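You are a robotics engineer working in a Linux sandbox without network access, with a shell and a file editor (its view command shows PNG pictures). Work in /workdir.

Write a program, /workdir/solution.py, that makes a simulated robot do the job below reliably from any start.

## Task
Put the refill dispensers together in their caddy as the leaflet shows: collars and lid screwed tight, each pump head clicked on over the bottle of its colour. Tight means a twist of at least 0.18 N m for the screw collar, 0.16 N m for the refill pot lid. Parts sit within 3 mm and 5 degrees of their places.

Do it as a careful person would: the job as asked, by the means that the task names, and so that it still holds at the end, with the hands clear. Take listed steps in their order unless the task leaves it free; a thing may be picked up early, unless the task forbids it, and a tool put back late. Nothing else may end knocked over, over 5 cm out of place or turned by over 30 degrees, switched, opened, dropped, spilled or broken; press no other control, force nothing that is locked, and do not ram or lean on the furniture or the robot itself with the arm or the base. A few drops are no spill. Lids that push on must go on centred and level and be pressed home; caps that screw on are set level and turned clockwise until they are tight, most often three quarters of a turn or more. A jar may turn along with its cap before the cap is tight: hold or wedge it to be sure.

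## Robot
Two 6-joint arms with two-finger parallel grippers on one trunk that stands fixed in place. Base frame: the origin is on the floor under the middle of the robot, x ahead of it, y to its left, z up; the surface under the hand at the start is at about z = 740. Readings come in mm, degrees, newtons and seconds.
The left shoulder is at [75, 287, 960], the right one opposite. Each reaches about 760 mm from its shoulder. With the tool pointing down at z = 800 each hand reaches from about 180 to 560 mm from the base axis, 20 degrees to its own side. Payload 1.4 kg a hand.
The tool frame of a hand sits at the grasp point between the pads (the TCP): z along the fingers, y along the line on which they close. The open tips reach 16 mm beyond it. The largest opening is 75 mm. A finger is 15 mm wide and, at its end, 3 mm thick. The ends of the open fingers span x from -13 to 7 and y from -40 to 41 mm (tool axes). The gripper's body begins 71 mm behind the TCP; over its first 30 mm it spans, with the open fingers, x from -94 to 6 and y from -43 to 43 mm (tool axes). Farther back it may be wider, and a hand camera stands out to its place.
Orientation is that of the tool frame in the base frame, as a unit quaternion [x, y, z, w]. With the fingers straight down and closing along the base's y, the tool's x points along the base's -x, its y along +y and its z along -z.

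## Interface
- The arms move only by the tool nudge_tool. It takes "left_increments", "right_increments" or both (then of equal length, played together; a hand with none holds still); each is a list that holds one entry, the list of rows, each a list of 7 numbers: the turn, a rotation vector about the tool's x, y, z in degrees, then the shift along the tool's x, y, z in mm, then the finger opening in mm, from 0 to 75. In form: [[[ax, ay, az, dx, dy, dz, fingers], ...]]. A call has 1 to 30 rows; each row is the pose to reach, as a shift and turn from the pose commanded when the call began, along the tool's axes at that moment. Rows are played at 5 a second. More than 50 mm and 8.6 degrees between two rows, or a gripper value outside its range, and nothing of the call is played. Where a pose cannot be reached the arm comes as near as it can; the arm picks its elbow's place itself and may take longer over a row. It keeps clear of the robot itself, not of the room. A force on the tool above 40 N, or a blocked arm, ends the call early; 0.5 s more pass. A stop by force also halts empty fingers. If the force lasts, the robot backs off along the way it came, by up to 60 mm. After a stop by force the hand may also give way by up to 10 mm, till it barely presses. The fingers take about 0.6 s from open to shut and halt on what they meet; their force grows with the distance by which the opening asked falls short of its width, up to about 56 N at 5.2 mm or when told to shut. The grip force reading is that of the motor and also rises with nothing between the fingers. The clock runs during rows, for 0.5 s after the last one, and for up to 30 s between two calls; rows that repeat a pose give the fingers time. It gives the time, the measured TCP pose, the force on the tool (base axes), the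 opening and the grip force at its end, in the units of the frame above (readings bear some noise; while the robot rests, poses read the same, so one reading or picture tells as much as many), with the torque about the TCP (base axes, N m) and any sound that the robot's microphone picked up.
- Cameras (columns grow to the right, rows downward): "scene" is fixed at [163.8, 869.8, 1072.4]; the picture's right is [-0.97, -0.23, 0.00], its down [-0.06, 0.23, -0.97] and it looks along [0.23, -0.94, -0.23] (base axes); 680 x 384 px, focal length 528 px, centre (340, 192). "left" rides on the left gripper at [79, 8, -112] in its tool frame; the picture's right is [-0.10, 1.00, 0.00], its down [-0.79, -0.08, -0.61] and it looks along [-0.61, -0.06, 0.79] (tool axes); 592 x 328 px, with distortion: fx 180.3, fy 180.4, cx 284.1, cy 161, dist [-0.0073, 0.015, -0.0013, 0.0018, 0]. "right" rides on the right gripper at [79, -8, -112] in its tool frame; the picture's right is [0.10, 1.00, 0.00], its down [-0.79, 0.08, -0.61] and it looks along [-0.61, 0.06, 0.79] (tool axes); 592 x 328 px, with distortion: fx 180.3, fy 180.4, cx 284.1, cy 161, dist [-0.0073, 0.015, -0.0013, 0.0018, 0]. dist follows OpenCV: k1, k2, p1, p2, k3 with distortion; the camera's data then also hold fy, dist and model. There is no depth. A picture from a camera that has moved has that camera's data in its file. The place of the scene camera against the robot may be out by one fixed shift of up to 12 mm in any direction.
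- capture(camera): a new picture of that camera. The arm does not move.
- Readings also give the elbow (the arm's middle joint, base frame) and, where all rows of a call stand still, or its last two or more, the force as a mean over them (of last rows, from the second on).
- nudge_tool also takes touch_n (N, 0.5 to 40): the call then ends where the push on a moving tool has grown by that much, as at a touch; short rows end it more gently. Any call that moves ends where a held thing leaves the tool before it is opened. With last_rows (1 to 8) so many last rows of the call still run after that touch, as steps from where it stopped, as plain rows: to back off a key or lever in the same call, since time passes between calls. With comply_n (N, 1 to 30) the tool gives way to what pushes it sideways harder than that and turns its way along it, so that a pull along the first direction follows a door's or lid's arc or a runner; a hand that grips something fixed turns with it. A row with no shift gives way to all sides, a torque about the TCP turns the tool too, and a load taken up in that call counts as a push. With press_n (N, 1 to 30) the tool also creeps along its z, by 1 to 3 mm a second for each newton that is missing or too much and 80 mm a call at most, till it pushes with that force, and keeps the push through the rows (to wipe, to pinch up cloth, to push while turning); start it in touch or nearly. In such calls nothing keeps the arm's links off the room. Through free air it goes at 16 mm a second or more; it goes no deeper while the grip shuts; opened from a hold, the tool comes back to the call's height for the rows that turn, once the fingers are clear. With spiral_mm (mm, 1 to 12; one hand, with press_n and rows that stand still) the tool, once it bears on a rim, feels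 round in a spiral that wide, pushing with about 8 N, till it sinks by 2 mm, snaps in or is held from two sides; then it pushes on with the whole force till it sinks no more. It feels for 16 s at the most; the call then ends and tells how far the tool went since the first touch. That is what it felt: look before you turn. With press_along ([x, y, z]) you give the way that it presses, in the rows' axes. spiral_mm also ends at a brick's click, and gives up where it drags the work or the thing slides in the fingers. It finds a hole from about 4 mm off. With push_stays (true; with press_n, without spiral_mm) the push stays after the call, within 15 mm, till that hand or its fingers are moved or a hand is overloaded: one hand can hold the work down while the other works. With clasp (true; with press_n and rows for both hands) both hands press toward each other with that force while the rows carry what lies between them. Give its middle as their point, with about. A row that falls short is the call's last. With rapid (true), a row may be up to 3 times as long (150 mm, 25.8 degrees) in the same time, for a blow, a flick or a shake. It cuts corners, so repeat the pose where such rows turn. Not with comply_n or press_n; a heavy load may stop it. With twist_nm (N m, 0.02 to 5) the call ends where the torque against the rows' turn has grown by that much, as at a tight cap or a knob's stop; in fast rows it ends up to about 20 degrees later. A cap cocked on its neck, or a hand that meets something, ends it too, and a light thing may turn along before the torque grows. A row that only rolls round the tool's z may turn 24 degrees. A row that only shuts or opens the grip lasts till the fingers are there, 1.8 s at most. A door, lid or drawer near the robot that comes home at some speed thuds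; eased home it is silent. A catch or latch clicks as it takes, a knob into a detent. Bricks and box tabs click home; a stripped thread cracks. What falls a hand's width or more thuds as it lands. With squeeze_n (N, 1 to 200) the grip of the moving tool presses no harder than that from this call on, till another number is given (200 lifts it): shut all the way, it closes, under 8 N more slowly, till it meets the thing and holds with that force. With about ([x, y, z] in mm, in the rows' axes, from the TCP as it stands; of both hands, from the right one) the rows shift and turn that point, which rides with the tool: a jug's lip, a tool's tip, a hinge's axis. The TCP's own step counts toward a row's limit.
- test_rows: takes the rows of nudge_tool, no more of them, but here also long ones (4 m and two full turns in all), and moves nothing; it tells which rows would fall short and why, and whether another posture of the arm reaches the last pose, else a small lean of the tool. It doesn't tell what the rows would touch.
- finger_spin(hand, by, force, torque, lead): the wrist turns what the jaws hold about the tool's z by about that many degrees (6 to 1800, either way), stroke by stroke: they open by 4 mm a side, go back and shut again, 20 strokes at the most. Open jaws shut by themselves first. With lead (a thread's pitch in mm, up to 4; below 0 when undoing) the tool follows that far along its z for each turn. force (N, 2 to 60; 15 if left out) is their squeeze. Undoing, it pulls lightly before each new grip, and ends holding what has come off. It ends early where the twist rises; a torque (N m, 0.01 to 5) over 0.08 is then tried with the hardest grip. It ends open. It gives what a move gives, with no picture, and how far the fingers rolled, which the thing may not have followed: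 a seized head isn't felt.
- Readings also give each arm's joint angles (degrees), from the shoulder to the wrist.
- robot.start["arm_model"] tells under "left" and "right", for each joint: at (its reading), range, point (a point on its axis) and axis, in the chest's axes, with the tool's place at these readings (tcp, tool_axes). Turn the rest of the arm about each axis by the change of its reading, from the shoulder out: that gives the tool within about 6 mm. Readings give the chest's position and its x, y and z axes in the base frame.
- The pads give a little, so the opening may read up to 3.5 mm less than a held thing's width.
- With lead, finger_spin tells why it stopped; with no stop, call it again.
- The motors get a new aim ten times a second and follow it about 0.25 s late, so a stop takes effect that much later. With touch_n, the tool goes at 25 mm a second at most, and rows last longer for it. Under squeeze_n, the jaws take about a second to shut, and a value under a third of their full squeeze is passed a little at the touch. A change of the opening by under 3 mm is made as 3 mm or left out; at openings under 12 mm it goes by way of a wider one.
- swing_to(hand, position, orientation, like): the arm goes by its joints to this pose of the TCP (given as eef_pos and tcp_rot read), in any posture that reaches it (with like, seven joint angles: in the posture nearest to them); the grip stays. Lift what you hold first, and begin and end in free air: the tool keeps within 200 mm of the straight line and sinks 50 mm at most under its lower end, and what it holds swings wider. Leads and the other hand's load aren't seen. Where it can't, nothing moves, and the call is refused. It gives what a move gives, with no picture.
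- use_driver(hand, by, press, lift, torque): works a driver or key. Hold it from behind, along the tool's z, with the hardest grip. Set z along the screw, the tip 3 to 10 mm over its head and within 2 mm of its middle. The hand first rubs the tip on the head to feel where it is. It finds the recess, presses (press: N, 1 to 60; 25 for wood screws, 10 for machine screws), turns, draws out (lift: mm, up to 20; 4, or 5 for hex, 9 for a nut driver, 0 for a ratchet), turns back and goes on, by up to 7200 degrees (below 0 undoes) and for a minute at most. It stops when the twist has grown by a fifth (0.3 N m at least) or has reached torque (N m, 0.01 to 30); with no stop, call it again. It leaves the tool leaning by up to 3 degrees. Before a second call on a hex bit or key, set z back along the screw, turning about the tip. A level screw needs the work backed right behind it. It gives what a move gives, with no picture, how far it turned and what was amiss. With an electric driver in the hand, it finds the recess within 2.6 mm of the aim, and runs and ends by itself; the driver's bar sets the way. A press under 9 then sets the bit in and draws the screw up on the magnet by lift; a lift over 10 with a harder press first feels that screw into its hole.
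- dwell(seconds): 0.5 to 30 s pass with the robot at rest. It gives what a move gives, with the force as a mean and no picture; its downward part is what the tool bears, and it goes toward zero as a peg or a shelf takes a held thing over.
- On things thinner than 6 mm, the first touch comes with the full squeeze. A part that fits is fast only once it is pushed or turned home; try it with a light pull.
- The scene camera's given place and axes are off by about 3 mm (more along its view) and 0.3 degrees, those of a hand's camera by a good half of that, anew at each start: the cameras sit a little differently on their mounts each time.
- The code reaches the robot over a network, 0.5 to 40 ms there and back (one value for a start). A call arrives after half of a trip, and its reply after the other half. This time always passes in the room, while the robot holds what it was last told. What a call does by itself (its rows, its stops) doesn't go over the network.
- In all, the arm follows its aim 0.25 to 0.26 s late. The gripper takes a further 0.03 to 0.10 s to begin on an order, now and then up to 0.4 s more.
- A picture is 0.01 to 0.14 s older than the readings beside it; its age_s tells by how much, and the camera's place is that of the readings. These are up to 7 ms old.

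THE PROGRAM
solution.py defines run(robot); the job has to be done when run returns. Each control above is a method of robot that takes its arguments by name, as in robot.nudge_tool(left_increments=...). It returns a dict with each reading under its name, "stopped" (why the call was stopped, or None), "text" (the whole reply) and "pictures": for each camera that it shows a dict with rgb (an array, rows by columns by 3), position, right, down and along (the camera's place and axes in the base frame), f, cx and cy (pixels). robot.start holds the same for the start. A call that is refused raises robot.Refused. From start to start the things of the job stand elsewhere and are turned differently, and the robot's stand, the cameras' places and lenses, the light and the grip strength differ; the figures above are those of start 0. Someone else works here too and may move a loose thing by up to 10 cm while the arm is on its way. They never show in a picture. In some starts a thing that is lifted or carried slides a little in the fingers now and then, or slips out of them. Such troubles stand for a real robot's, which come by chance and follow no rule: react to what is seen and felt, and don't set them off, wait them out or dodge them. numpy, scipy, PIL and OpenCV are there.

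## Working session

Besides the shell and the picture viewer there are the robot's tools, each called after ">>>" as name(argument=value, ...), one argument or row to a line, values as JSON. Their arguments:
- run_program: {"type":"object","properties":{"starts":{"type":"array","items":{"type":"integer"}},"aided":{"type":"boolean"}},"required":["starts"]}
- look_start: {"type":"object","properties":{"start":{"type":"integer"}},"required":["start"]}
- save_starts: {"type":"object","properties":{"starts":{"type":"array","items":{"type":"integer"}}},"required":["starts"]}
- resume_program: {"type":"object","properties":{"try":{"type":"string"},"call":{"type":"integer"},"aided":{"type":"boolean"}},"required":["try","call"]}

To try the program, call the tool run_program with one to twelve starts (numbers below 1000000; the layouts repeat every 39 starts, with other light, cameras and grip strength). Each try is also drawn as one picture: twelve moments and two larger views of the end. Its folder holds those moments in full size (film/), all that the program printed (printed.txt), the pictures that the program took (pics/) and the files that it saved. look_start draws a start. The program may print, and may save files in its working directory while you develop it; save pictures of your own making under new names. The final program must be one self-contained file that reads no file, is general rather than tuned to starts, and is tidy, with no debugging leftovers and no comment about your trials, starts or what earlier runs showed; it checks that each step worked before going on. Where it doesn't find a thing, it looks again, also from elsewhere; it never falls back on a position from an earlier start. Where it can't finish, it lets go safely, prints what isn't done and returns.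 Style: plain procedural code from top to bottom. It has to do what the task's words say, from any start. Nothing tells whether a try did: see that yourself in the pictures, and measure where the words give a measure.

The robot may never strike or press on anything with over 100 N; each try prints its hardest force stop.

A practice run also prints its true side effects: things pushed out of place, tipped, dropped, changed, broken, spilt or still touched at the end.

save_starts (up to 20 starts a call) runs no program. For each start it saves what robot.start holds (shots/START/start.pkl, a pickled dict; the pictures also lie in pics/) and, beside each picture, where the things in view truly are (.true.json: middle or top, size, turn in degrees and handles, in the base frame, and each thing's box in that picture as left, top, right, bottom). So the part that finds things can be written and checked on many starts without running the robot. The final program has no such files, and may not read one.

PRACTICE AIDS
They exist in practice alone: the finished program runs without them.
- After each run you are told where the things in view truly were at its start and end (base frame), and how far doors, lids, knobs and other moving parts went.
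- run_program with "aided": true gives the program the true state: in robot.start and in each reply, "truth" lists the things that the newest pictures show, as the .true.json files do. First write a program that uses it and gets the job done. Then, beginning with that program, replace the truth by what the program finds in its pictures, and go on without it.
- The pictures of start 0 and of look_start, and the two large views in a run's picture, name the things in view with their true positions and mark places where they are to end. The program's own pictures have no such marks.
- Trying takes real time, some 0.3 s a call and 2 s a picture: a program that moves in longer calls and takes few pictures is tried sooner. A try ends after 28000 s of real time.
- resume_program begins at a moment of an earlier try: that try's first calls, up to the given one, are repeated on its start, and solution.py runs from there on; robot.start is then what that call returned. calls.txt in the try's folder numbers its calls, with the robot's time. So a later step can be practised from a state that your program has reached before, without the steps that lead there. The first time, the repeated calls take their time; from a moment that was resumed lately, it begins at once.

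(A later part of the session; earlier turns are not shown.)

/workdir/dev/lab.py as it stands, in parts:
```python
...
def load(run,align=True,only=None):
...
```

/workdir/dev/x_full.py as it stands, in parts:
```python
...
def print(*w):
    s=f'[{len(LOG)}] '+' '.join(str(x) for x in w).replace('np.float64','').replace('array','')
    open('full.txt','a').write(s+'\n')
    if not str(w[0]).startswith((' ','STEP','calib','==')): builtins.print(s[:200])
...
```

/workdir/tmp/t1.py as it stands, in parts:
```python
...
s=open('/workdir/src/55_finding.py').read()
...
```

>>> run_program(
  starts=[110,111,112,113,114,115,116,117,118,119,120,121],
)

```text
start 110: the program ran to its end; ended at 1539 s after 800 calls; force stops 0; side effects: none; picture: runs/054_start110/film.png
truly, at the start (base frame, mm): bottle caddy middle [450.0, 34.0, 755.0], turned -90.0 degrees; cleanser dispenser middle [568.0, 331.0, 787.0], turned -168.0 degrees; pump insert middle [480.0, -185.0, 812.0], turned -90.0 degrees; toner dispenser middle [460.0, 365.0, 795.0], turned -90.0 degrees; pump insert middle [480.0, -255.0, 812.0], turned -90.0 degrees; lotion dispenser middle [460.0, 300.0, 795.0], turned -90.0 degrees; pump insert middle [480.0, -325.0, 812.0], turned -90.0 degrees; refill pot middle [343.0, 338.0, 776.0], turned -74.0 degrees; screw collar middle [351.0, -189.0, 756.0], turned 105.0 degrees; pump head middle [338.0, -266.0, 757.0], turned 173.0 degrees; screw collar middle [427.0, -277.0, 756.0], turned 177.0 degrees; screw collar middle [564.0, -221.0, 748.0], turned 179.0 degrees; pump head middle [335.0, -136.0, 749.0], turned 12.0 degrees; refill pot lid middle [402.0, 221.0, 756.0], turned -179.0 degrees; pump board middle [415.0, -255.0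, 789.0], turned -90.0 degrees; bottle board middle [415.0, 300.0, 745.0], turned -90.0 degrees
truly, at the end (base frame, mm): bottle caddy middle [333.0, 14.0, 755.0], turned 119.0 degrees; cleanser dispenser middle [378.0, -67.0, 795.0], turned -152.0 degrees; pump insert middle [378.0, -67.0, 816.0], turned -78.0 degrees; toner dispenser middle [348.0, -13.0, 795.0], turned 118.0 degrees; pump insert middle [349.0, -13.0, 816.0], turned -60.0 degrees; lotion dispenser middle [318.0, 41.0, 795.0], turned -152.0 degrees; pump insert middle [318.0, 42.0, 816.0], turned -63.0 degrees; refill pot middle [288.0, 95.0, 776.0], turned -62.0 degrees; screw collar middle [378.0, -67.0, 838.0], turned 133.0 degrees; pump head middle [386.0, -63.0, 871.0], turned 119.0 degrees; screw collar middle [348.0, -13.0, 838.0], turned -162.0 degrees; pump head middle [356.0, -8.0, 871.0], turned 120.0 degrees; screw collar middle [318.0, 41.0, 838.0], turned -169.0 degrees; pump head middle [326.0, 46.0, 871.0], turned 118.0 degrees; refill pot lid middle [288.0, 95.0, 801.0], turned 122.0 degrees; bottle board middle [415.0, 300.0, 745.0], turned -90.0 degrees
All done.

start 111: the program ran to its end; ended at 1505 s after 773 calls; force stops 0; side effects: none; picture: runs/054_start111/film.png
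truly, at the start (base frame, mm): bottle caddy middle [462.0, -34.0, 755.0], turned -9.0 degrees; cleanser dispenser middle [529.0, 219.0, 795.0], turned 89.0 degrees; pump insert middle [517.0, -194.0, 812.0], turned -89.0 degrees; toner dispenser middle [482.0, 375.0, 795.0], turned 129.0 degrees; pump insert middle [518.0, -264.0, 812.0], turned -89.0 degrees; lotion dispenser middle [612.0, 322.0, 787.0], turned 142.0 degrees; pump insert middle [520.0, -334.0, 812.0], turned -89.0 degrees; refill pot middle [398.0, 260.0, 776.0], turned 30.0 degrees; screw collar middle [470.0, -169.0, 756.0], turned -62.0 degrees; pump head middle [620.0, -286.0, 749.0], turned -17.0 degrees; screw collar middle [404.0, -246.0, 756.0], turned 179.0 degrees; pump head middle [391.0, -311.0, 757.0], turned -5.0 degrees; screw collar middle [591.0, -212.0, 748.0], turned 153.0 degrees; pump head middle [398.0, -135.0, 749.0], turned 7.0 degrees; refill pot lid middle [592.0, 194.0, 748.0], turned -174.0 degrees; pump board middle [453.0, -265.0, 789.0], turned -89.0 degrees
truly, at the end (base frame, mm): bottle caddy middle [326.0, 9.0, 755.0], turned 80.0 degrees; cleanser dispenser middle [310.0, -83.0, 795.0], turned 80.0 degrees; pump insert middle [310.0, -84.0, 816.0], turned -96.0 degrees; toner dispenser middle [320.0, -21.0, 795.0], turned -10.0 degrees; pump insert middle [320.0, -22.0, 816.0], turned -86.0 degrees; lotion dispenser middle [331.0, 39.0, 795.0], turned 80.0 degrees; pump insert middle [331.0, 39.0, 816.0], turned -68.0 degrees; refill pot middle [342.0, 100.0, 776.0], turned -12.0 degrees; screw collar middle [320.0, -21.0, 838.0], turned 145.0 degrees; pump head middle [318.0, -85.0, 871.0], turned 80.0 degrees; screw collar middle [310.0, -83.0, 838.0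], turned 163.0 degrees; pump head middle [328.0, -24.0, 871.0], turned 80.0 degrees; screw collar middle [331.0, 39.0, 838.0], turned 146.0 degrees; pump head middle [340.0, 38.0, 871.0], turned 80.0 degrees; refill pot lid middle [342.0, 100.0, 801.0], turned -59.0 degrees; pump board middle [453.0, -265.0, 789.0], turned -89.0 degrees
All done.

start 112: the program ran to its end; ended at 1491 s after 767 calls; force stops 0; side effects: none; picture: runs/054_start112/film.png
truly, at the start (base frame, mm): bottle caddy middle [477.0, -67.0, 755.0], turned 159.0 degrees; cleanser dispenser middle [510.0, 185.0, 795.0], turned -90.0 degrees; pump insert middle [530.0, -235.0, 812.0], turned -90.0 degrees; toner dispenser middle [481.0, 323.0, 795.0], turned 86.0 degrees; pump insert middle [530.0, -305.0, 812.0], turned -90.0 degrees; lotion dispenser middle [620.0, 202.0, 787.0], turned -176.0 degrees; pump insert middle [530.0, -375.0, 812.0], turned -90.0 degrees; refill pot middle [481.0, 254.0, 776.0], turned -75.0 degrees; screw collar middle [460.0, -235.0, 756.0], turned -90.0 degrees; pump head middle [407.0, -328.0, 757.0], turned 110.0 degrees; screw collar middle [477.0, -316.0, 756.0], turned -75.0 degrees; pump head middle [586.0, -396.0, 749.0], turned -43.0 degrees; screw collar middle [425.0, -396.0, 756.0], turned 96.0 degrees; pump head middle [331.0, -286.0, 749.0], turned 168.0 degrees; refill pot lid middle [620.0, 290.0, 748.0], turned -156.0 degrees; bottle board middle [465.0, 250.0, 745.0], turned -90.0 degrees
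truly, at the end (base frame, mm): bottle caddy middle [316.0, -21.0, 755.0], turned 90.0 degrees; cleanser dispenser middle [316.0, -114.0, 795.0], turned -91.0 degrees; pump insert middle [316.0, 11.0, 816.0], turned -77.0 degrees; toner dispenser middle [316.0, -52.0, 795.0], turned -1.0 degrees; pump insert middle [316.0, -52.0, 816.0], turned -69.0 degrees; lotion dispenser middle [316.0, 11.0, 795.0], turned 90.0 degrees; pump insert middle [316.0, -114.0, 816.0], turned -62.0 degrees; refill pot middle [317.0, 72.0, 776.0], turned -2.0 degrees; screw collar middle [316.0, -52.0, 838.0], turned 119.0 degrees; pump head middle [324.0, -114.0, 871.0], turned 90.0 degrees; screw collar middle [316.0, 11.0, 838.0], turned 169.0 degrees; pump head middle [325.0, -52.0, 871.0], turned 91.0 degrees; screw collar middle [316.0, -114.0, 838.0], turned 155.0 degrees; pump head middle [324.0, 11.0, 871.0], turned 90.0 degrees; refill pot lid middle [317.0, 72.0, 801.0], turned -50.0 degrees; pump board middle [465.0, -305.0, 789.0], turned -90.0 degrees
the pink head on its bottle: it is not where it was
All done.

start 113: the program ran to its end; ended at 1523 s after 803 calls; force stops 0; side effects: none; picture: runs/054_start113/film.png
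truly, at the start (base frame, mm): bottle caddy middle [453.0, 71.0, 755.0], turned 148.0 degrees; cleanser dispenser middle [481.0, 344.0, 795.0], turned -147.0 degrees; pump insert middle [530.0, -135.0, 812.0], turned -90.0 degrees; toner dispenser middle [514.0, 407.0, 795.0], turned -92.0 degrees; pump insert middle [530.0, -205.0, 812.0], turned -90.0 degrees; lotion dispenser middle [401.0, 334.0, 795.0], turned -74.0 degrees; pump insert middle [530.0, -275.0, 812.0], turned -90.0 degrees; refill pot middle [617.0, 349.0, 768.0], turned 129.0 degrees; screw collar middle [460.0, -135.0, 756.0], turned -90.0 degrees; pump head middle [483.0, -179.0, 757.0], turned -113.0 degrees; screw collar middle [610.0, -178.0, 748.0], turned -8.0 degrees; pump head middle [447.0, -283.0, 757.0], turned -12.0 degrees; screw collar middle [609.0, -311.0, 748.0], turned -1.0 degrees; pump head middle [388.0, -108.0, 757.0], turned 60.0 degrees; refill pot lid middle [412.0, 265.0, 756.0], turned -66.0 degrees; pump board middle [465.0, -205.0, 789.0], turned -90.0 degrees
truly, at the end (base frame, mm): bottle caddy middle [320.0, 14.0, 755.0], turned 78.0 degrees; cleanser dispenser middle [301.0, -77.0, 795.0], turned -103.0 degrees; pump insert middle [301.0, -77.0, 816.0], turned -96.0 degrees; toner dispenser middle [314.0, -17.0, 795.0], turned 167.0 degrees; pump insert middle [314.0, -16.0, 816.0], turned -103.0 degrees; lotion dispenser middle [326.0, 44.0, 795.0], turned -102.0 degrees; pump insert middle [326.0, 44.0, 816.0], turned -67.0 degrees; refill pot middle [339.0, 105.0, 776.0], turned 77.0 degrees; screw collar middle [301.0, -77.0, 838.0], turned 110.0 degrees; pump head middle [310.0, -78.0, 871.0], turned 78.0 degrees; screw collar middle [314.0, -17.0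, 838.0], turned -21.0 degrees; pump head middle [323.0, -18.0, 871.0], turned 78.0 degrees; screw collar middle [326.0, 44.0, 838.0], turned -14.0 degrees; pump head middle [335.0, 43.0, 871.0], turned 82.0 degrees; refill pot lid middle [339.0, 105.0, 801.0], turned -149.0 degrees; bottle board middle [466.0, 344.0, 745.0], turned -92.0 degrees
All done.

start 114: the program ran to its end; ended at 1740 s after 891 calls; force stops 0; side effects: none; picture: runs/054_start114/film.png
truly, at the start (base frame, mm): bottle caddy middle [417.0, 77.0, 755.0], turned 153.0 degrees; cleanser dispenser middle [575.0, 297.0, 787.0], turned -159.0 degrees; pump insert middle [480.0, -185.0, 812.0], turned -90.0 degrees; toner dispenser middle [460.0, 365.0, 795.0], turned -90.0 degrees; pump insert middle [480.0, -255.0, 812.0], turned -90.0 degrees; lotion dispenser middle [460.0, 300.0, 795.0], turned -90.0 degrees; pump insert middle [480.0, -325.0, 812.0], turned -90.0 degrees; refill pot middle [349.0, 332.0, 776.0], turned -131.0 degrees; screw collar middle [429.0, -172.0, 756.0], turned -159.0 degrees; pump head middle [573.0, -275.0, 749.0], turned 62.0 degrees; screw collar middle [571.0, -339.0, 748.0], turned -166.0 degrees; pump head middle [419.0, -286.0, 757.0], turned -89.0 degrees; screw collar middle [334.0, -294.0, 756.0], turned -54.0 degrees; pump head middle [449.0, -376.0, 749.0], turned 115.0 degrees; refill pot lid middle [371.0, 221.0, 756.0], turned 148.0 degrees; bottle board middle [415.0, 300.0, 745.0], turned -90.0 degrees
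truly, at the end (base frame, mm): bottle caddy middle [323.0, 24.0, 755.0], turned 101.0 degrees; cleanser dispenser middle [342.0, -67.0, 795.0], turned -170.0 degrees; pump insert middle [318.0, 54.0, 816.0], turned -82.0 degrees; toner dispenser middle [329.0, -6.0, 795.0], turned 101.0 degrees; pump insert middle [329.0, -7.0, 816.0], turned -81.0 degrees; lotion dispenser middle [317.0, 54.0, 795.0], turned -168.0 degrees; pump insert middle [341.0, -68.0, 816.0], turned -83.0 degrees; refill pot middle [306.0, 116.0, 776.0], turned -80.0 degrees; screw collar middle [329.0, -6.0, 838.0], turned 56.0 degrees; pump head middle [350.0, -66.0, 871.0], turned 99.0 degrees; screw collar middle [317.0, 54.0, 838.0], turned 168.0 degrees; pump head middle [337.0, -5.0, 871.0], turned 100.0 degrees; screw collar middle [342.0, -67.0, 838.0], turned -64.0 degrees; pump head middle [326.0, 56.0, 871.0], turned 100.0 degrees; refill pot lid middle [306.0, 116.0, 801.0], turned 74.0 degrees; pump board middle [415.0, -254.0, 789.0], turned -90.0 degrees
All done.

start 115: the program ran to its end; ended at 1496 s after 771 calls; force stops 0; side effects: none; picture: runs/054_start115/film.png
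truly, at the start (base frame, mm): bottle caddy middle [358.0, -60.0, 755.0], turned -174.0 degrees; cleanser dispenser middle [526.0, 155.0, 787.0], turned 135.0 degrees; pump insert middle [430.0, -235.0, 812.0], turned -90.0 degrees; toner dispenser middle [370.0, 303.0, 795.0], turned 90.0 degrees; pump insert middle [430.0, -305.0, 812.0], turned -90.0 degrees; lotion dispenser middle [418.0, 240.0, 795.0], turned -90.0 degrees; pump insert middle [430.0, -375.0, 812.0], turned -90.0 degrees; refill pot middle [310.0, 278.0, 776.0], turned -72.0 degrees; screw collar middle [360.0, -235.0, 756.0], turned -90.0 degrees; pump head middle [284.0, -311.0, 757.0], turned -127.0 degrees; screw collar middle [365.0, -390.0, 756.0], turned 39.0 degrees; pump head middle [296.0, -375.0, 757.0], turned -90.0 degrees; screw collar middle [525.0, -405.0, 748.0], turned 128.0 degrees; pump head middle [296.0, -235.0, 757.0], turned -90.0 degrees; refill pot lid middle [307.0, 210.0, 756.0], turned 135.0 degrees; pump board middle [365.0, -305.0, 789.0], turned -90.0 degrees
truly, at the end (base frame, mm): bottle caddy middle [320.0, -32.0, 755.0], turned 88.0 degrees; cleanser dispenser middle [317.0, -125.0, 795.0], turned 88.0 degrees; pump insert middle [316.0, -125.0, 816.0], turned -110.0 degrees; toner dispenser middle [318.0, -63.0, 795.0], turned -2.0 degrees; pump insert middle [318.0, -63.0, 816.0], turned -73.0 degrees; lotion dispenser middle [321.0, -1.0, 795.0], turned 178.0 degrees; pump insert middle [321.0, -1.0, 816.0], turned -62.0 degrees; refill pot middle [323.0, 61.0, 776.0], turned -3.0 degrees; screw collar middle [317.0, -125.0, 838.0], turned -107.0 degrees; pump head middle [325.0, -125.0, 871.0], turned 88.0 degrees; screw collar middle [318.0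, -63.0, 838.0], turned 152.0 degrees; pump head middle [327.0, -63.0, 871.0], turned 87.0 degrees; screw collar middle [321.0, -1.0, 838.0], turned 107.0 degrees; pump head middle [329.0, -1.0, 871.0], turned 87.0 degrees; refill pot lid middle [323.0, 61.0, 801.0], turned 7.0 degrees; pump board middle [365.0, -305.0, 789.0], turned -90.0 degrees
the gold pot into its pocket: the fingers shut to 55 mm instead of 40 mm
All done.

start 116: the program ran to its end; ended at 1463 s after 755 calls; force stops 0; side effects: none; picture: runs/054_start116/film.png
truly, at the start (base frame, mm): bottle caddy middle [396.0, 31.0, 755.0], turned 114.0 degrees; cleanser dispenser middle [441.0, 259.0, 795.0], turned 43.0 degrees; pump insert middle [468.0, -173.0, 812.0], turned -93.0 degrees; toner dispenser middle [464.0, 345.0, 795.0], turned 97.0 degrees; pump insert middle [465.0, -243.0, 812.0], turned -93.0 degrees; lotion dispenser middle [545.0, 190.0, 787.0], turned -165.0 degrees; pump insert middle [462.0, -313.0, 812.0], turned -93.0 degrees; refill pot middle [370.0, 340.0, 776.0], turned -90.0 degrees; screw collar middle [406.0, -148.0, 756.0], turned -134.0 degrees; pump head middle [560.0, -225.0, 749.0], turned -111.0 degrees; screw collar middle [356.0, -265.0, 756.0], turned -143.0 degrees; pump head middle [328.0, -307.0, 757.0], turned -93.0 degrees; screw collar middle [577.0, -293.0, 748.0], turned 167.0 degrees; pump head middle [351.0, -161.0, 757.0], turned -10.0 degrees; refill pot lid middle [370.0, 260.0, 756.0], turned -90.0 degrees; bottle board middle [415.0, 300.0, 745.0], turned -90.0 degrees
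truly, at the end (base frame, mm): bottle caddy middle [317.0, 24.0, 755.0], turned 89.0 degrees; cleanser dispenser middle [315.0, -70.0, 795.0], turned 88.0 degrees; pump insert middle [317.0, 54.0, 816.0], turned -79.0 degrees; toner dispenser middle [317.0, -8.0, 795.0], turned -1.0 degrees; pump insert middle [316.0, -8.0, 816.0], turned -93.0 degrees; lotion dispenser middle [318.0, 54.0, 795.0], turned 88.0 degrees; pump insert middle [315.0, -69.0, 816.0], turned -79.0 degrees; refill pot middle [319.0, 117.0, 776.0], turned 177.0 degrees; screw collar middle [317.0, -8.0, 838.0], turned 97.0 degrees; pump head middle [324.0, -69.0, 871.0], turned 89.0 degrees; screw collar middle [315.0, -70.0, 838.0], turned 127.0 degrees; pump head middle [325.0, -8.0, 871.0], turned 89.0 degrees; screw collar middle [318.0, 54.0, 838.0], turned 123.0 degrees; pump head middle [326.0, 54.0, 871.0], turned 88.0 degrees; refill pot lid middle [319.0, 117.0, 801.0], turned 119.0 degrees; bottle board middle [415.0, 300.0, 745.0], turned -90.0 degrees
All done.

start 117: the program ran to its end; ended at 1528 s after 797 calls; force stops 0; side effects: none; picture: runs/054_start117/film.png
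truly, at the start (base frame, mm): bottle caddy middle [355.0, 92.0, 755.0], turned 122.0 degrees; cleanser dispenser middle [424.0, 272.0, 796.0], turned -136.0 degrees; pump insert middle [412.0, -140.0, 812.0], turned -86.0 degrees; toner dispenser middle [410.0, 415.0, 795.0], turned -90.0 degrees; pump insert middle [417.0, -209.0, 812.0], turned -86.0 degrees; lotion dispenser middle [518.0, 269.0, 787.0], turned -94.0 degrees; pump insert middle [421.0, -279.0, 812.0], turned -86.0 degrees; refill pot middle [299.0, 331.0, 776.0], turned -112.0 degrees; screw collar middle [342.0, -144.0, 756.0], turned -86.0 degrees; pump head middle [351.0, -293.0, 757.0], turned -136.0 degrees; screw collar middle [526.0, -303.0, 748.0], turned -88.0 degrees; pump head middle [348.0, -232.0, 757.0], turned 159.0 degrees; screw collar middle [513.0, -156.0, 748.0], turned -93.0 degrees; pump head middle [246.0, -131.0, 757.0], turned -86.0 degrees; refill pot lid middle [430.0, 351.0, 756.0], turned -168.0 degrees; pump board middle [352.0, -214.0, 789.0], turned -86.0 degrees
truly, at the end (base frame, mm): bottle caddy middle [323.0, 61.0, 755.0], turned 91.0 degrees; cleanser dispenser middle [324.0, -33.0, 795.0], turned -90.0 degrees; pump insert middle [325.0, -33.0, 816.0], turned -82.0 degrees; toner dispenser middle [323.0, 29.0, 795.0], turned -179.0 degrees; pump insert middle [323.0, 29.0, 816.0], turned -100.0 degrees; lotion dispenser middle [323.0, 92.0, 795.0], turned 179.0 degrees; pump insert middle [323.0, 92.0, 816.0], turned -61.0 degrees; refill pot middle [322.0, 154.0, 776.0], turned -91.0 degrees; screw collar middle [324.0, -33.0, 838.0], turned 88.0 degrees; pump head middle [333.0, -33.0, 871.0], turned 92.0 degrees; screw collar middle [323.0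, 92.0, 838.0], turned -30.0 degrees; pump head middle [332.0, 29.0, 871.0], turned 90.0 degrees; screw collar middle [323.0, 29.0, 838.0], turned 117.0 degrees; pump head middle [331.0, 92.0, 871.0], turned 88.0 degrees; refill pot lid middle [322.0, 154.0, 801.0], turned 45.0 degrees; bottle board middle [365.0, 350.0, 745.0], turned -90.0 degrees
a collar on the pink bottle: it is not where it was
the lid on the pot: the caddy is not where it was
All done.

start 118: the program ran to its end; ended at 1564 s after 789 calls; force stops 0; side effects: none; picture: runs/054_start118/film.png
truly, at the start (base frame, mm): bottle caddy middle [431.0, 27.0, 755.0], turned -43.0 degrees; cleanser dispenser middle [597.0, 172.0, 787.0], turned -46.0 degrees; pump insert middle [522.0, -178.0, 812.0], turned -91.0 degrees; toner dispenser middle [503.0, 345.0, 795.0], turned -12.0 degrees; pump insert middle [521.0, -248.0, 812.0], turned -91.0 degrees; lotion dispenser middle [627.0, 336.0, 787.0], turned 25.0 degrees; pump insert middle [521.0, -318.0, 812.0], turned -91.0 degrees; refill pot middle [511.0, 270.0, 776.0], turned 66.0 degrees; screw collar middle [470.0, -167.0, 756.0], turned -64.0 degrees; pump head middle [444.0, -244.0, 757.0], turned -36.0 degrees; screw collar middle [620.0, -348.0, 748.0], turned 56.0 degrees; pump head middle [380.0, -299.0, 757.0], turned -101.0 degrees; screw collar middle [608.0, -213.0, 748.0], turned -77.0 degrees; pump head middle [409.0, -153.0, 757.0], turned -100.0 degrees; refill pot lid middle [431.0, 300.0, 756.0], turned -47.0 degrees; bottle board middle [465.0, 300.0, 745.0], turned -90.0 degrees
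truly, at the end (base frame, mm): bottle caddy middle [317.0, 24.0, 755.0], turned 90.0 degrees; cleanser dispenser middle [318.0, -69.0, 795.0], turned -91.0 degrees; pump insert middle [317.0, 56.0, 816.0], turned -92.0 degrees; toner dispenser middle [317.0, -7.0, 795.0], turned -91.0 degrees; pump insert middle [317.0, -6.0, 816.0], turned -90.0 degrees; lotion dispenser middle [316.0, 56.0, 795.0], turned -90.0 degrees; pump insert middle [317.0, -69.0, 816.0], turned -79.0 degrees; refill pot middle [316.0, 117.0, 776.0], turned 89.0 degrees; screw collar middle [318.0, -69.0, 838.0], turned 161.0 degrees; pump head middle [326.0, -69.0, 871.0], turned 89.0 degrees; screw collar middle [316.0, 56.0, 838.0], turned 25.0 degrees; pump head middle [326.0, -6.0, 871.0], turned 89.0 degrees; screw collar middle [317.0, -7.0, 838.0], turned -15.0 degrees; pump head middle [325.0, 56.0, 871.0], turned 91.0 degrees; refill pot lid middle [316.0, 117.0, 801.0], turned 180.0 degrees; bottle board middle [465.0, 300.0, 745.0], turned -90.0 degrees
All done.

start 119: the program ran to its end; ended at 1527 s after 784 calls; force stops 0; side effects: none; picture: runs/054_start119/film.png
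truly, at the start (base frame, mm): bottle caddy middle [420.0, 30.0, 755.0], turned -161.0 degrees; cleanser dispenser middle [444.0, 173.0, 795.0], turned -123.0 degrees; pump insert middle [480.0, -235.0, 812.0], turned -90.0 degrees; toner dispenser middle [452.0, 295.0, 795.0], turned 29.0 degrees; pump insert middle [480.0, -305.0, 812.0], turned -90.0 degrees; lotion dispenser middle [570.0, 224.0, 787.0], turned -70.0 degrees; pump insert middle [480.0, -375.0, 812.0], turned -90.0 degrees; refill pot middle [370.0, 290.0, 776.0], turned -90.0 degrees; screw collar middle [410.0, -235.0, 756.0], turned -90.0 degrees; pump head middle [358.0, -253.0, 757.0], turned 95.0 degrees; screw collar middle [413.0, -281.0, 756.0], turned -10.0 degrees; pump head middle [433.0, -386.0, 757.0], turned -110.0 degrees; screw collar middle [572.0, -331.0, 748.0], turned -74.0 degrees; pump head middle [308.0, -422.0, 749.0], turned -143.0 degrees; refill pot lid middle [376.0, 216.0, 756.0], turned -73.0 degrees; pump board middle [415.0, -305.0, 789.0], turned -90.0 degrees
truly, at the end (base frame, mm): bottle caddy middle [312.0, -16.0, 755.0], turned 88.0 degrees; cleanser dispenser middle [309.0, -110.0, 795.0], turned -91.0 degrees; pump insert middle [310.0, -109.0, 816.0], turned -108.0 degrees; toner dispenser middle [311.0, -47.0, 795.0], turned -93.0 degrees; pump insert middle [311.0, -47.0, 816.0], turned -74.0 degrees; lotion dispenser middle [313.0, 14.0, 795.0], turned 178.0 degrees; pump insert middle [313.0, 14.0, 816.0], turned -85.0 degrees; refill pot middle [315.0, 76.0, 776.0], turned 177.0 degrees; screw collar middle [309.0, -110.0, 838.0], turned 141.0 degrees; pump head middle [318.0, -110.0, 871.0], turned 89.0 degrees; screw collar middle [311.0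, -47.0, 838.0], turned -169.0 degrees; pump head middle [319.0, -48.0, 871.0], turned 87.0 degrees; screw collar middle [313.0, 14.0, 838.0], turned -135.0 degrees; pump head middle [321.0, 14.0, 871.0], turned 89.0 degrees; refill pot lid middle [315.0, 76.0, 801.0], turned 141.0 degrees; pump board middle [415.0, -305.0, 789.0], turned -90.0 degrees
All done.

start 120: the program ran to its end; ended at 1626 s after 841 calls; force stops 0; side effects: none; picture: runs/054_start120/film.png
truly, at the start (base frame, mm): bottle caddy middle [406.0, 44.0, 755.0], turned 10.0 degrees; cleanser dispenser middle [505.0, 281.0, 795.0], turned 166.0 degrees; pump insert middle [480.0, -135.0, 812.0], turned -90.0 degrees; toner dispenser middle [437.0, 420.0, 795.0], turned -109.0 degrees; pump insert middle [480.0, -205.0, 812.0], turned -90.0 degrees; lotion dispenser middle [478.0, 357.0, 795.0], turned -80.0 degrees; pump insert middle [480.0, -275.0, 812.0], turned -90.0 degrees; refill pot middle [383.0, 381.0, 776.0], turned -80.0 degrees; screw collar middle [410.0, -135.0, 756.0], turned -90.0 degrees; pump head middle [531.0, -217.0, 749.0], turned -94.0 degrees; pump head middle [338.0, -210.0, 757.0], turned -162.0 degrees; screw collar middle [397.0, -297.0, 756.0], turned 79.0 degrees; pump head middle [303.0, -91.0, 749.0], turned 82.0 degrees; refill pot lid middle [412.0, 321.0, 756.0], turned -107.0 degrees; pump board middle [415.0, -205.0, 789.0], turned -90.0 degrees; bottle board middle [434.0, 349.0, 745.0], turned -80.0 degrees
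truly, at the end (base frame, mm): bottle caddy middle [308.0, 65.0, 755.0], turned 91.0 degrees; cleanser dispenser middle [310.0, -28.0, 795.0], turned -179.0 degrees; pump insert middle [308.0, 95.0, 816.0], turned -94.0 degrees; toner dispenser middle [309.0, 34.0, 795.0], turned 92.0 degrees; lotion dispenser middle [308.0, 96.0, 795.0], turned 180.0 degrees; pump insert middle [310.0, -28.0, 816.0], turned -73.0 degrees; refill pot middle [307.0, 158.0, 776.0], turned -1.0 degrees; screw collar middle [309.0, 34.0, 838.0], turned 107.0 degrees; pump head middle [318.0, -28.0, 871.0], turned 92.0 degrees; screw collar middle [308.0, 96.0, 838.0], turned 149.0 degrees; pump head middle [318.0, 34.0, 871.0], turned 89.0 degrees; screw collar middle [310.0, -28.0, 838.0], turned 137.0 degrees; pump head middle [316.0, 96.0, 871.0], turned 92.0 degrees; refill pot lid middle [307.0, 158.0, 801.0], turned 109.0 degrees; bottle board middle [434.0, 349.0, 745.0], turned -80.0 degrees; pump board middle [415.0, -205.0, 789.0], turned -90.0 degrees
All done.

start 121: the program ran to its end; ended at 1546 s after 783 calls; force stops 0; side effects: none; picture: runs/054_start121/film.png
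truly, at the start (base frame, mm): bottle caddy middle [429.0, 3.0, 755.0], turned -148.0 degrees; cleanser dispenser middle [460.0, 235.0, 795.0], turned -90.0 degrees; pump insert middle [480.0, -185.0, 812.0], turned -90.0 degrees; toner dispenser middle [460.0, 365.0, 795.0], turned -90.0 degrees; pump insert middle [480.0, -255.0, 812.0], turned -90.0 degrees; lotion dispenser middle [561.0, 307.0, 787.0], turned 66.0 degrees; pump insert middle [480.0, -325.0, 812.0], turned -90.0 degrees; refill pot middle [370.0, 340.0, 776.0], turned -90.0 degrees; screw collar middle [342.0, -197.0, 756.0], turned 33.0 degrees; pump head middle [346.0, -255.0, 757.0], turned -90.0 degrees; screw collar middle [434.0, -275.0, 756.0], turned 146.0 degrees; pump head middle [558.0, -359.0, 749.0], turned -69.0 degrees; screw collar middle [574.0, -233.0, 748.0], turned -174.0 degrees; pump head middle [323.0, -387.0, 749.0], turned 17.0 degrees; refill pot lid middle [539.0, 170.0, 748.0], turned 52.0 degrees; bottle board middle [415.0, 300.0, 745.0], turned -90.0 degrees
truly, at the end (base frame, mm): bottle caddy middle [316.0, 16.0, 755.0], turned 91.0 degrees; cleanser dispenser middle [317.0, -78.0, 795.0], turned -90.0 degrees; pump insert middle [315.0, 46.0, 816.0], turned -97.0 degrees; toner dispenser middle [316.0, -15.0, 795.0], turned -180.0 degrees; pump insert middle [316.0, -16.0, 816.0], turned -79.0 degrees; lotion dispenser middle [315.0, 47.0, 795.0], turned 1.0 degrees; pump insert middle [316.0, -78.0, 816.0], turned -88.0 degrees; refill pot middle [315.0, 109.0, 776.0], turned 179.0 degrees; screw collar middle [317.0, -78.0, 838.0], turned 0.0 degrees; pump head middle [325.0, -78.0, 871.0], turned 90.0 degrees; screw collar middle [316.0, -15.0,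 838.0], turned -28.0 degrees; pump head middle [324.0, -15.0, 871.0], turned 91.0 degrees; screw collar middle [315.0, 47.0, 838.0], turned -88.0 degrees; pump head middle [323.0, 47.0, 871.0], turned 91.0 degrees; refill pot lid middle [315.0, 109.0, 801.0], turned 4.0 degrees; bottle board middle [415.0, 300.0, 745.0], turned -90.0 degrees
All done.
```

View /workdir/runs/054_start113/film.png

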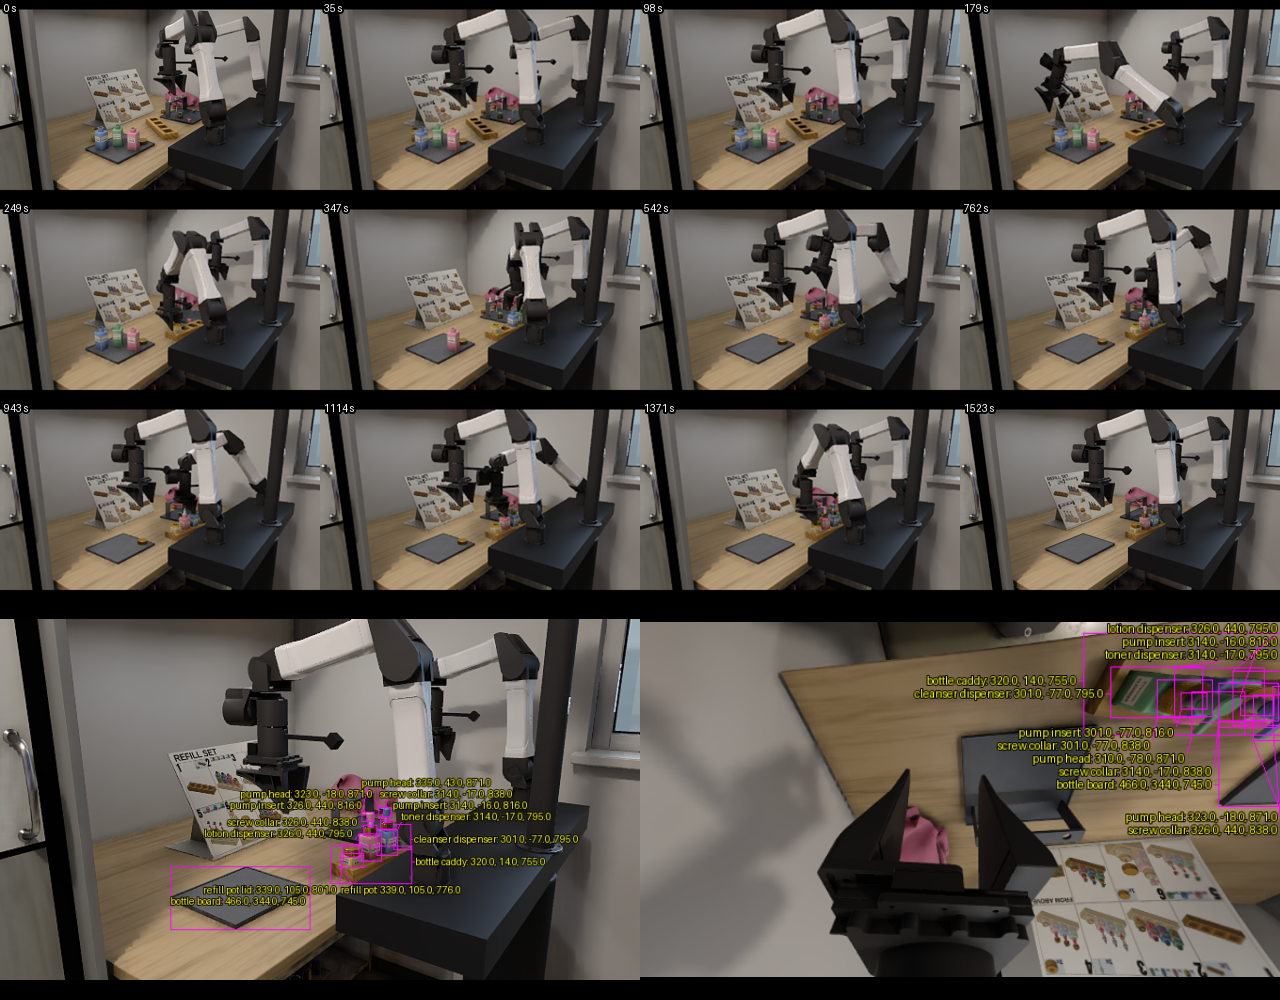

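```bash
cd /workdir; cat > tmp/ny.py <<'E'
import pickle,glob,re,sys,numpy as np
wrap=lambda a:(a+180)%360-180
rows=[]
for d in sorted(glob.glob('/workdir/runs/0[345]*')):
    if int(d.split('/')[-1][:3])<37: continue
    try: L=pickle.load(open(d+'/log.pkl','rb'))['log']; txt=open(d+'/full.txt').read()
    except Exception: continue
    if not any(l.get('truth') for l in L[:30]): continue
    step=None
    for line in txt.split('\n'):
        m=re.match(r'\[(\d+)\] STEP (.*)',line)
        if m: step=m.group(2)
        m=re.match(r'\[(\d+)\]   seat True \[(.*)\]',line)
        if m and step and 'head' in step:
            n=int(m.group(1)); miss=[float(x) for x in m.group(2).split()]; k=['green','blue','pink'].index(step.split()[1])
            tr=L[n-1].get('truth') or []
            c=[t for t in tr if 'caddy' in t['name']]; b=[t for t in tr if t['name'].startswith(['clean','toner','lotion'][k])]
            if not c or not b: continue
            h=[t for t in tr if t['name']=='pump head' and np.hypot(*np.subtract(t['centre'][:2],b[0]['centre'][:2]))<14 and t['centre'][2]>860]
            if h: rows.append((d.split('/')[-1],n,k,miss[5],wrap(h[0]['yaw']-c[0]['yaw'])))
a=np.array([r[3:] for r in rows]); print(len(a),'measured sd',a[:,0].std().round(2),'true mean/sd',a[:,1].mean().round(2),a[:,1].std().round(2),'err mean/sd',(a[:,0]-a[:,1]).mean().round(2),(a[:,0]-a[:,1]).std().round(2),'corr',np.corrcoef(a.T)[0,1].round(2))
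print('true hist',np.unique(a[:,1],return_counts=True))
for r in rows:
    if abs(r[4])>=3 or abs(r[3]-r[4])>2.2: print(r)
E
python3 tmp/ny.py
```

```text
201 measured sd 1.95 true mean/sd 0.11 1.85 err mean/sd -0.27 0.94 corr 0.88
true hist (array([-4., -3., -2., -1.,  0.,  1.,  2.,  3.,  4.,  6., 18.]), array([ 3,  4,  9, 48, 73, 42, 14,  5,  1,  1,  1]))
('037_start93', 564, 0, -3.09, -3.0)
('038_start19', 776, 2, 16.43, 18.0)
('038_start19', 784, 2, 3.44, 3.0)
('038_start24', 541, 0, 2.66, 3.0)
('038_start27', 647, 2, 5.85, 6.0)
('038_start50', 559, 0, -3.74, -4.0)
('039_start28', 730, 2, -4.09, -4.0)
('039_start34', 630, 2, 3.04, 0.0)
('039_start34', 646, 2, 3.53, 1.0)
('039_start58', 639, 2, -3.08, -3.0)
('039_start68', 642, 1, 4.1, 4.0)
('041_start15', 598, 0, 1.91, 3.0)
('041_start26', 740, 1, -3.31, -1.0)
('041_start26', 998, 2, -4.95, -4.0)
('049_start51', 683, 1, 1.34, 3.0)
('049_start61', 612, 0, -2.38, -3.0)
('050_start64', 740, 2, 5.85, 3.0)
('050_start66', 749, 2, -1.65, 1.0)
('050_start71', 751, 2, 2.29, 0.0)
('050_start76', 622, 0, -4.09, -3.0)
```

```bash
cd /workdir; cat > tmp/ny2.py <<'E'
import pickle,glob,re,sys,numpy as np
wrap=lambda a:(a+180)%360-180
n_all=0; ch=[]
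for d in sorted(glob.glob('/workdir/runs/0[345]*')):
    if int(d.split('/')[-1][:3])<39: continue
    try: L=pickle.load(open(d+'/log.pkl','rb'))['log']; txt=open(d+'/full.txt').read()
    except Exception: continue
    if not any(l.get('truth') for l in L[:30]): continue
    steps=[(int(a),b) for a,b in re.findall(r'\[(\d+)\] STEP (.*)',txt)]
    for (a,b),(n,_) in zip(steps,steps[1:]):
        if 'head' not in b: continue
        k=['green','blue','pink'].index(b.split()[1]); seq=[]
        for l in L[n-1:]:
            tr=l.get('truth') or []
            if l['call']!='capture': continue
            c=[t for t in tr if 'caddy' in t['name']]; bo=[t for t in tr if t['name'].startswith(['clean','toner','lotion'][k])]
            if not c or not bo: continue
            h=[t for t in tr if t['name']=='pump head' and np.hypot(*np.subtract(t['centre'][:2],bo[0]['centre'][:2]))<14 and t['centre'][2]>860]
            if h: seq.append((l['n'],wrap(h[0]['yaw']-c[0]['yaw'])))
        if len(seq)>1:
            n_all+=1; ch.append(seq[-1][1]-seq[0][1])
            if abs(ch[-1])>1: print(d.split('/')[-1],k,seq[0],[s for s,p in zip(seq[1:],seq) if s[1]!=p[1]])
print(n_all,np.unique(ch,return_counts=True))
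E
python3 tmp/ny2.py; sed -n '630,720p' runs/054_start113/calls.txt | cut -c1-110 | head -20; grep -c . runs/054_start113/calls.txt
```

```text
108 (array([-1.,  0.,  1.]), array([11, 85, 12]))
630 1213.2 s capture
631 1215.4 s nudge_tool
632 1215.4 s capture
633 1216.6 s nudge_tool
634 1217.5 s nudge_tool
635 1218.5 s nudge_tool
636 1220.0 s nudge_tool
637 1221.1 s nudge_tool
638 1226.4 s nudge_tool
639 1228.1 s nudge_tool
640 1229.6 s nudge_tool
641 1231.1 s nudge_tool
642 1232.8 s nudge_tool
643 1234.0 s nudge_tool
644 1235.9 s nudge_tool
645 1235.9 s capture
646 1243.0 s nudge_tool
647 1244.1 s nudge_tool
648 1244.1 s capture
649 1250.9 s nudge_tool
803
```

```bash
cd /workdir; export OMP_NUM_THREADS=1 OPENBLAS_NUM_THREADS=1; python3 - <<'E'
import pickle,glob,numpy as np,re,collections
np.set_printoptions(precision=1,suppress=True,linewidth=200)
L=pickle.load(open('runs/052_start95/log.pkl','rb'))['log']
for l in L[158:170]:
    if l['call']!='capture': print(l['n'],np.array(l['left_joint angles']),l['left_elbow'],l['left_wrist_force'],l['text'][:0])
for d in sorted(glob.glob('runs/05[12]*')):
    L=pickle.load(open(d+'/log.pkl','rb'))['log']
    j=np.array([[l['left_joint angles'][3],l['right_joint angles'][3]] for l in L if 'left_joint angles' in l])
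    print(d[5:],j.min(0),(j<32).sum(0),(j<36).sum(0),end=' | ')
c=collections.Counter()
for d in sorted(glob.glob('runs/05[124]*')):
    for line in open(d+'/printed.txt'):
        c[re.sub(r'^\[\d+\] |green|blue|pink|\d+','',line.strip())]+=1
print()
for k,v in c.most_common(): print(v,k)
E
```

```text
159 [59.3 59.3  0.  37.9 76.1 95.1 51.1] [186.0, 88.0, 1094.8] [-0.6, 2.3, -0.7] 
161 [59.3 64.5  0.  32.5 76.  95.1 51.1] [192.1, 78.1, 1074.1] [-3.0, 4.3, -0.9] 
163 [59.  67.3  0.  31.5 76.  94.4 51.4] [196.3, 73.9, 1061.9] [0.9, -2.1, 0.8] 
164 [59.  68.2  0.  30.6 76.4 94.1 51.2] [195.8, 73.0, 1057.9] [-5.9, 10.7, -0.9] 
165 [59.1 67.2  0.  30.3 76.3 93.9 51.3] [195.3, 74.0, 1062.1] [-8.1, 12.4, -0.9] 
166 [59.  67.6  0.  32.  75.6 94.  51.4] [195.8, 74.1, 1061.1] [0.9, -1.1, 1.4] 
167 [59.  67.6  0.  32.  75.6 94.  51.4] [195.8, 74.1, 1061.1] [1.0, -2.4, 0.0] 
168 [59.1 67.7  0.  30.9 76.5 94.  51.4] [195.9, 72.9, 1060.1] [0.4, -0.1, 0.0] 
169 [59.1 67.7  0.  31.2 76.4 94.1 51.4] [195.9, 72.9, 1060.1] [0.5, -2.8, 0.1] 
170 [59.1 67.8  0.  29.6 77.6 94.1 51.4] [195.9, 72.9, 1060.1] [-1.4, 2.6, -0.7] 
051_start79 [50.8 35.9] [0 0] [0 1] | 051_start80 [46.3 45.9] [0 0] [0 0] | 051_start81 [57.9 42. ] [0 0] [0 0] | 051_start82 [45.1 40.7] [0 0] [0 0] | 051_start83 [50.5 38.1] [0 0] [0 0] | 051_start84 [36.8 36.3] [0 0] [0 0] | 051_start85 [39.9 50.9] [0 0] [0 0] | 051_start86 [36.9 49.5] [0 0] [0 0] | 051_start87 [58.3 43.9] [0 0] [0 0] | 051_start88 [33.8 33.4] [0 0] [1 1] | 051_start90 [52.6 37.5] [0 0] [0 0] | 051_start91 [47.8 43.1] [0 0] [0 0] | 052_start100 [42.7 40.1] [0 0] [0 0] | 052_start101 [40.7 37.1] [0 0] [0 0] | 052_start102 [43.5 38.2] [0 0] [0 0] | 052_start103 [38.5 36. ] [0 0] [0 0] | 052_start105 [37.3 32.7] [0 0] [0 3] | 052_start107 [46.7 51.2] [0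 0] [0 0] | 052_start109 [42.1 33.7] [0 0] [0 2] | 052_start92 [38.7 34.8] [0 0] [0 2] | 052_start95 [28.8 35.7] [7 0] [11  1] | 052_start97 [37.  35.8] [0 0] [0 1] | 052_start98 [55.5 40. ] [0 0] [0 0] | 052_start99 [65.9 36.5] [0 0] [0 0] | 
35 All done.
7 a collar on the  bottle: it is not where it was
6 a collar on the  bottle: the arm has been stopped
3 the lid on the pot: something is in the way
2 the lid on the pot: the caddy is not where it was
2 the  head on its bottle: it is not where it was
2 the caddy to a handy place: it is not where it was
1 the gold pot into its pocket: it does not go in
1 the caddy to a handy place: the arm has been stopped
1 the caddy to a handy place: something is in the way
1 a collar on the  bottle: something is in the way
1 a collar on the  bottle: it does not sit in its place
1 Not done: a collar on the  bottle; the  head on its bottle; the  head on its bottle; the  head on its bottle; the lid on the pot
1 a collar on the  bottle: it has slipped
1 the  bottle into its pocket: there is no free way
1 getting clear: there is no place to put it
1 the gold pot into its pocket: the fingers shut to  mm instead of  mm
```

```bash
cd /workdir; grep -v "All done" runs/05[12]*/printed.txt | grep -v start86 | sed 's/runs.//; s/.printed.txt//' | cut -c1-130
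```

```text
051_start79:[339] a collar on the green bottle: it is not where it was
051_start79:[760] the lid on the pot: the caddy is not where it was
051_start85:[202] the gold pot into its pocket: it does not go in
051_start85:[762] a collar on the pink bottle: it is not where it was
051_start85:[950] the lid on the pot: something is in the way
051_start85:[965] the lid on the pot: something is in the way
051_start85:[979] the lid on the pot: something is in the way
051_start87:[560] the green head on its bottle: it is not where it was
051_start88:[639] a collar on the pink bottle: it has slipped
051_start90:[318] a collar on the green bottle: it is not where it was
051_start90:[401] a collar on the blue bottle: it is not where it was
052_start100:[474] a collar on the pink bottle: it is not where it was
052_start103:[62] the caddy to a handy place: it is not where it was
052_start105:[62] the caddy to a handy place: it is not where it was
052_start95:[168] the green bottle into its pocket: there is no free way
052_start95:[170] getting clear: there is no place to put it
052_start95:[399] a collar on the green bottle: it is not where it was
```

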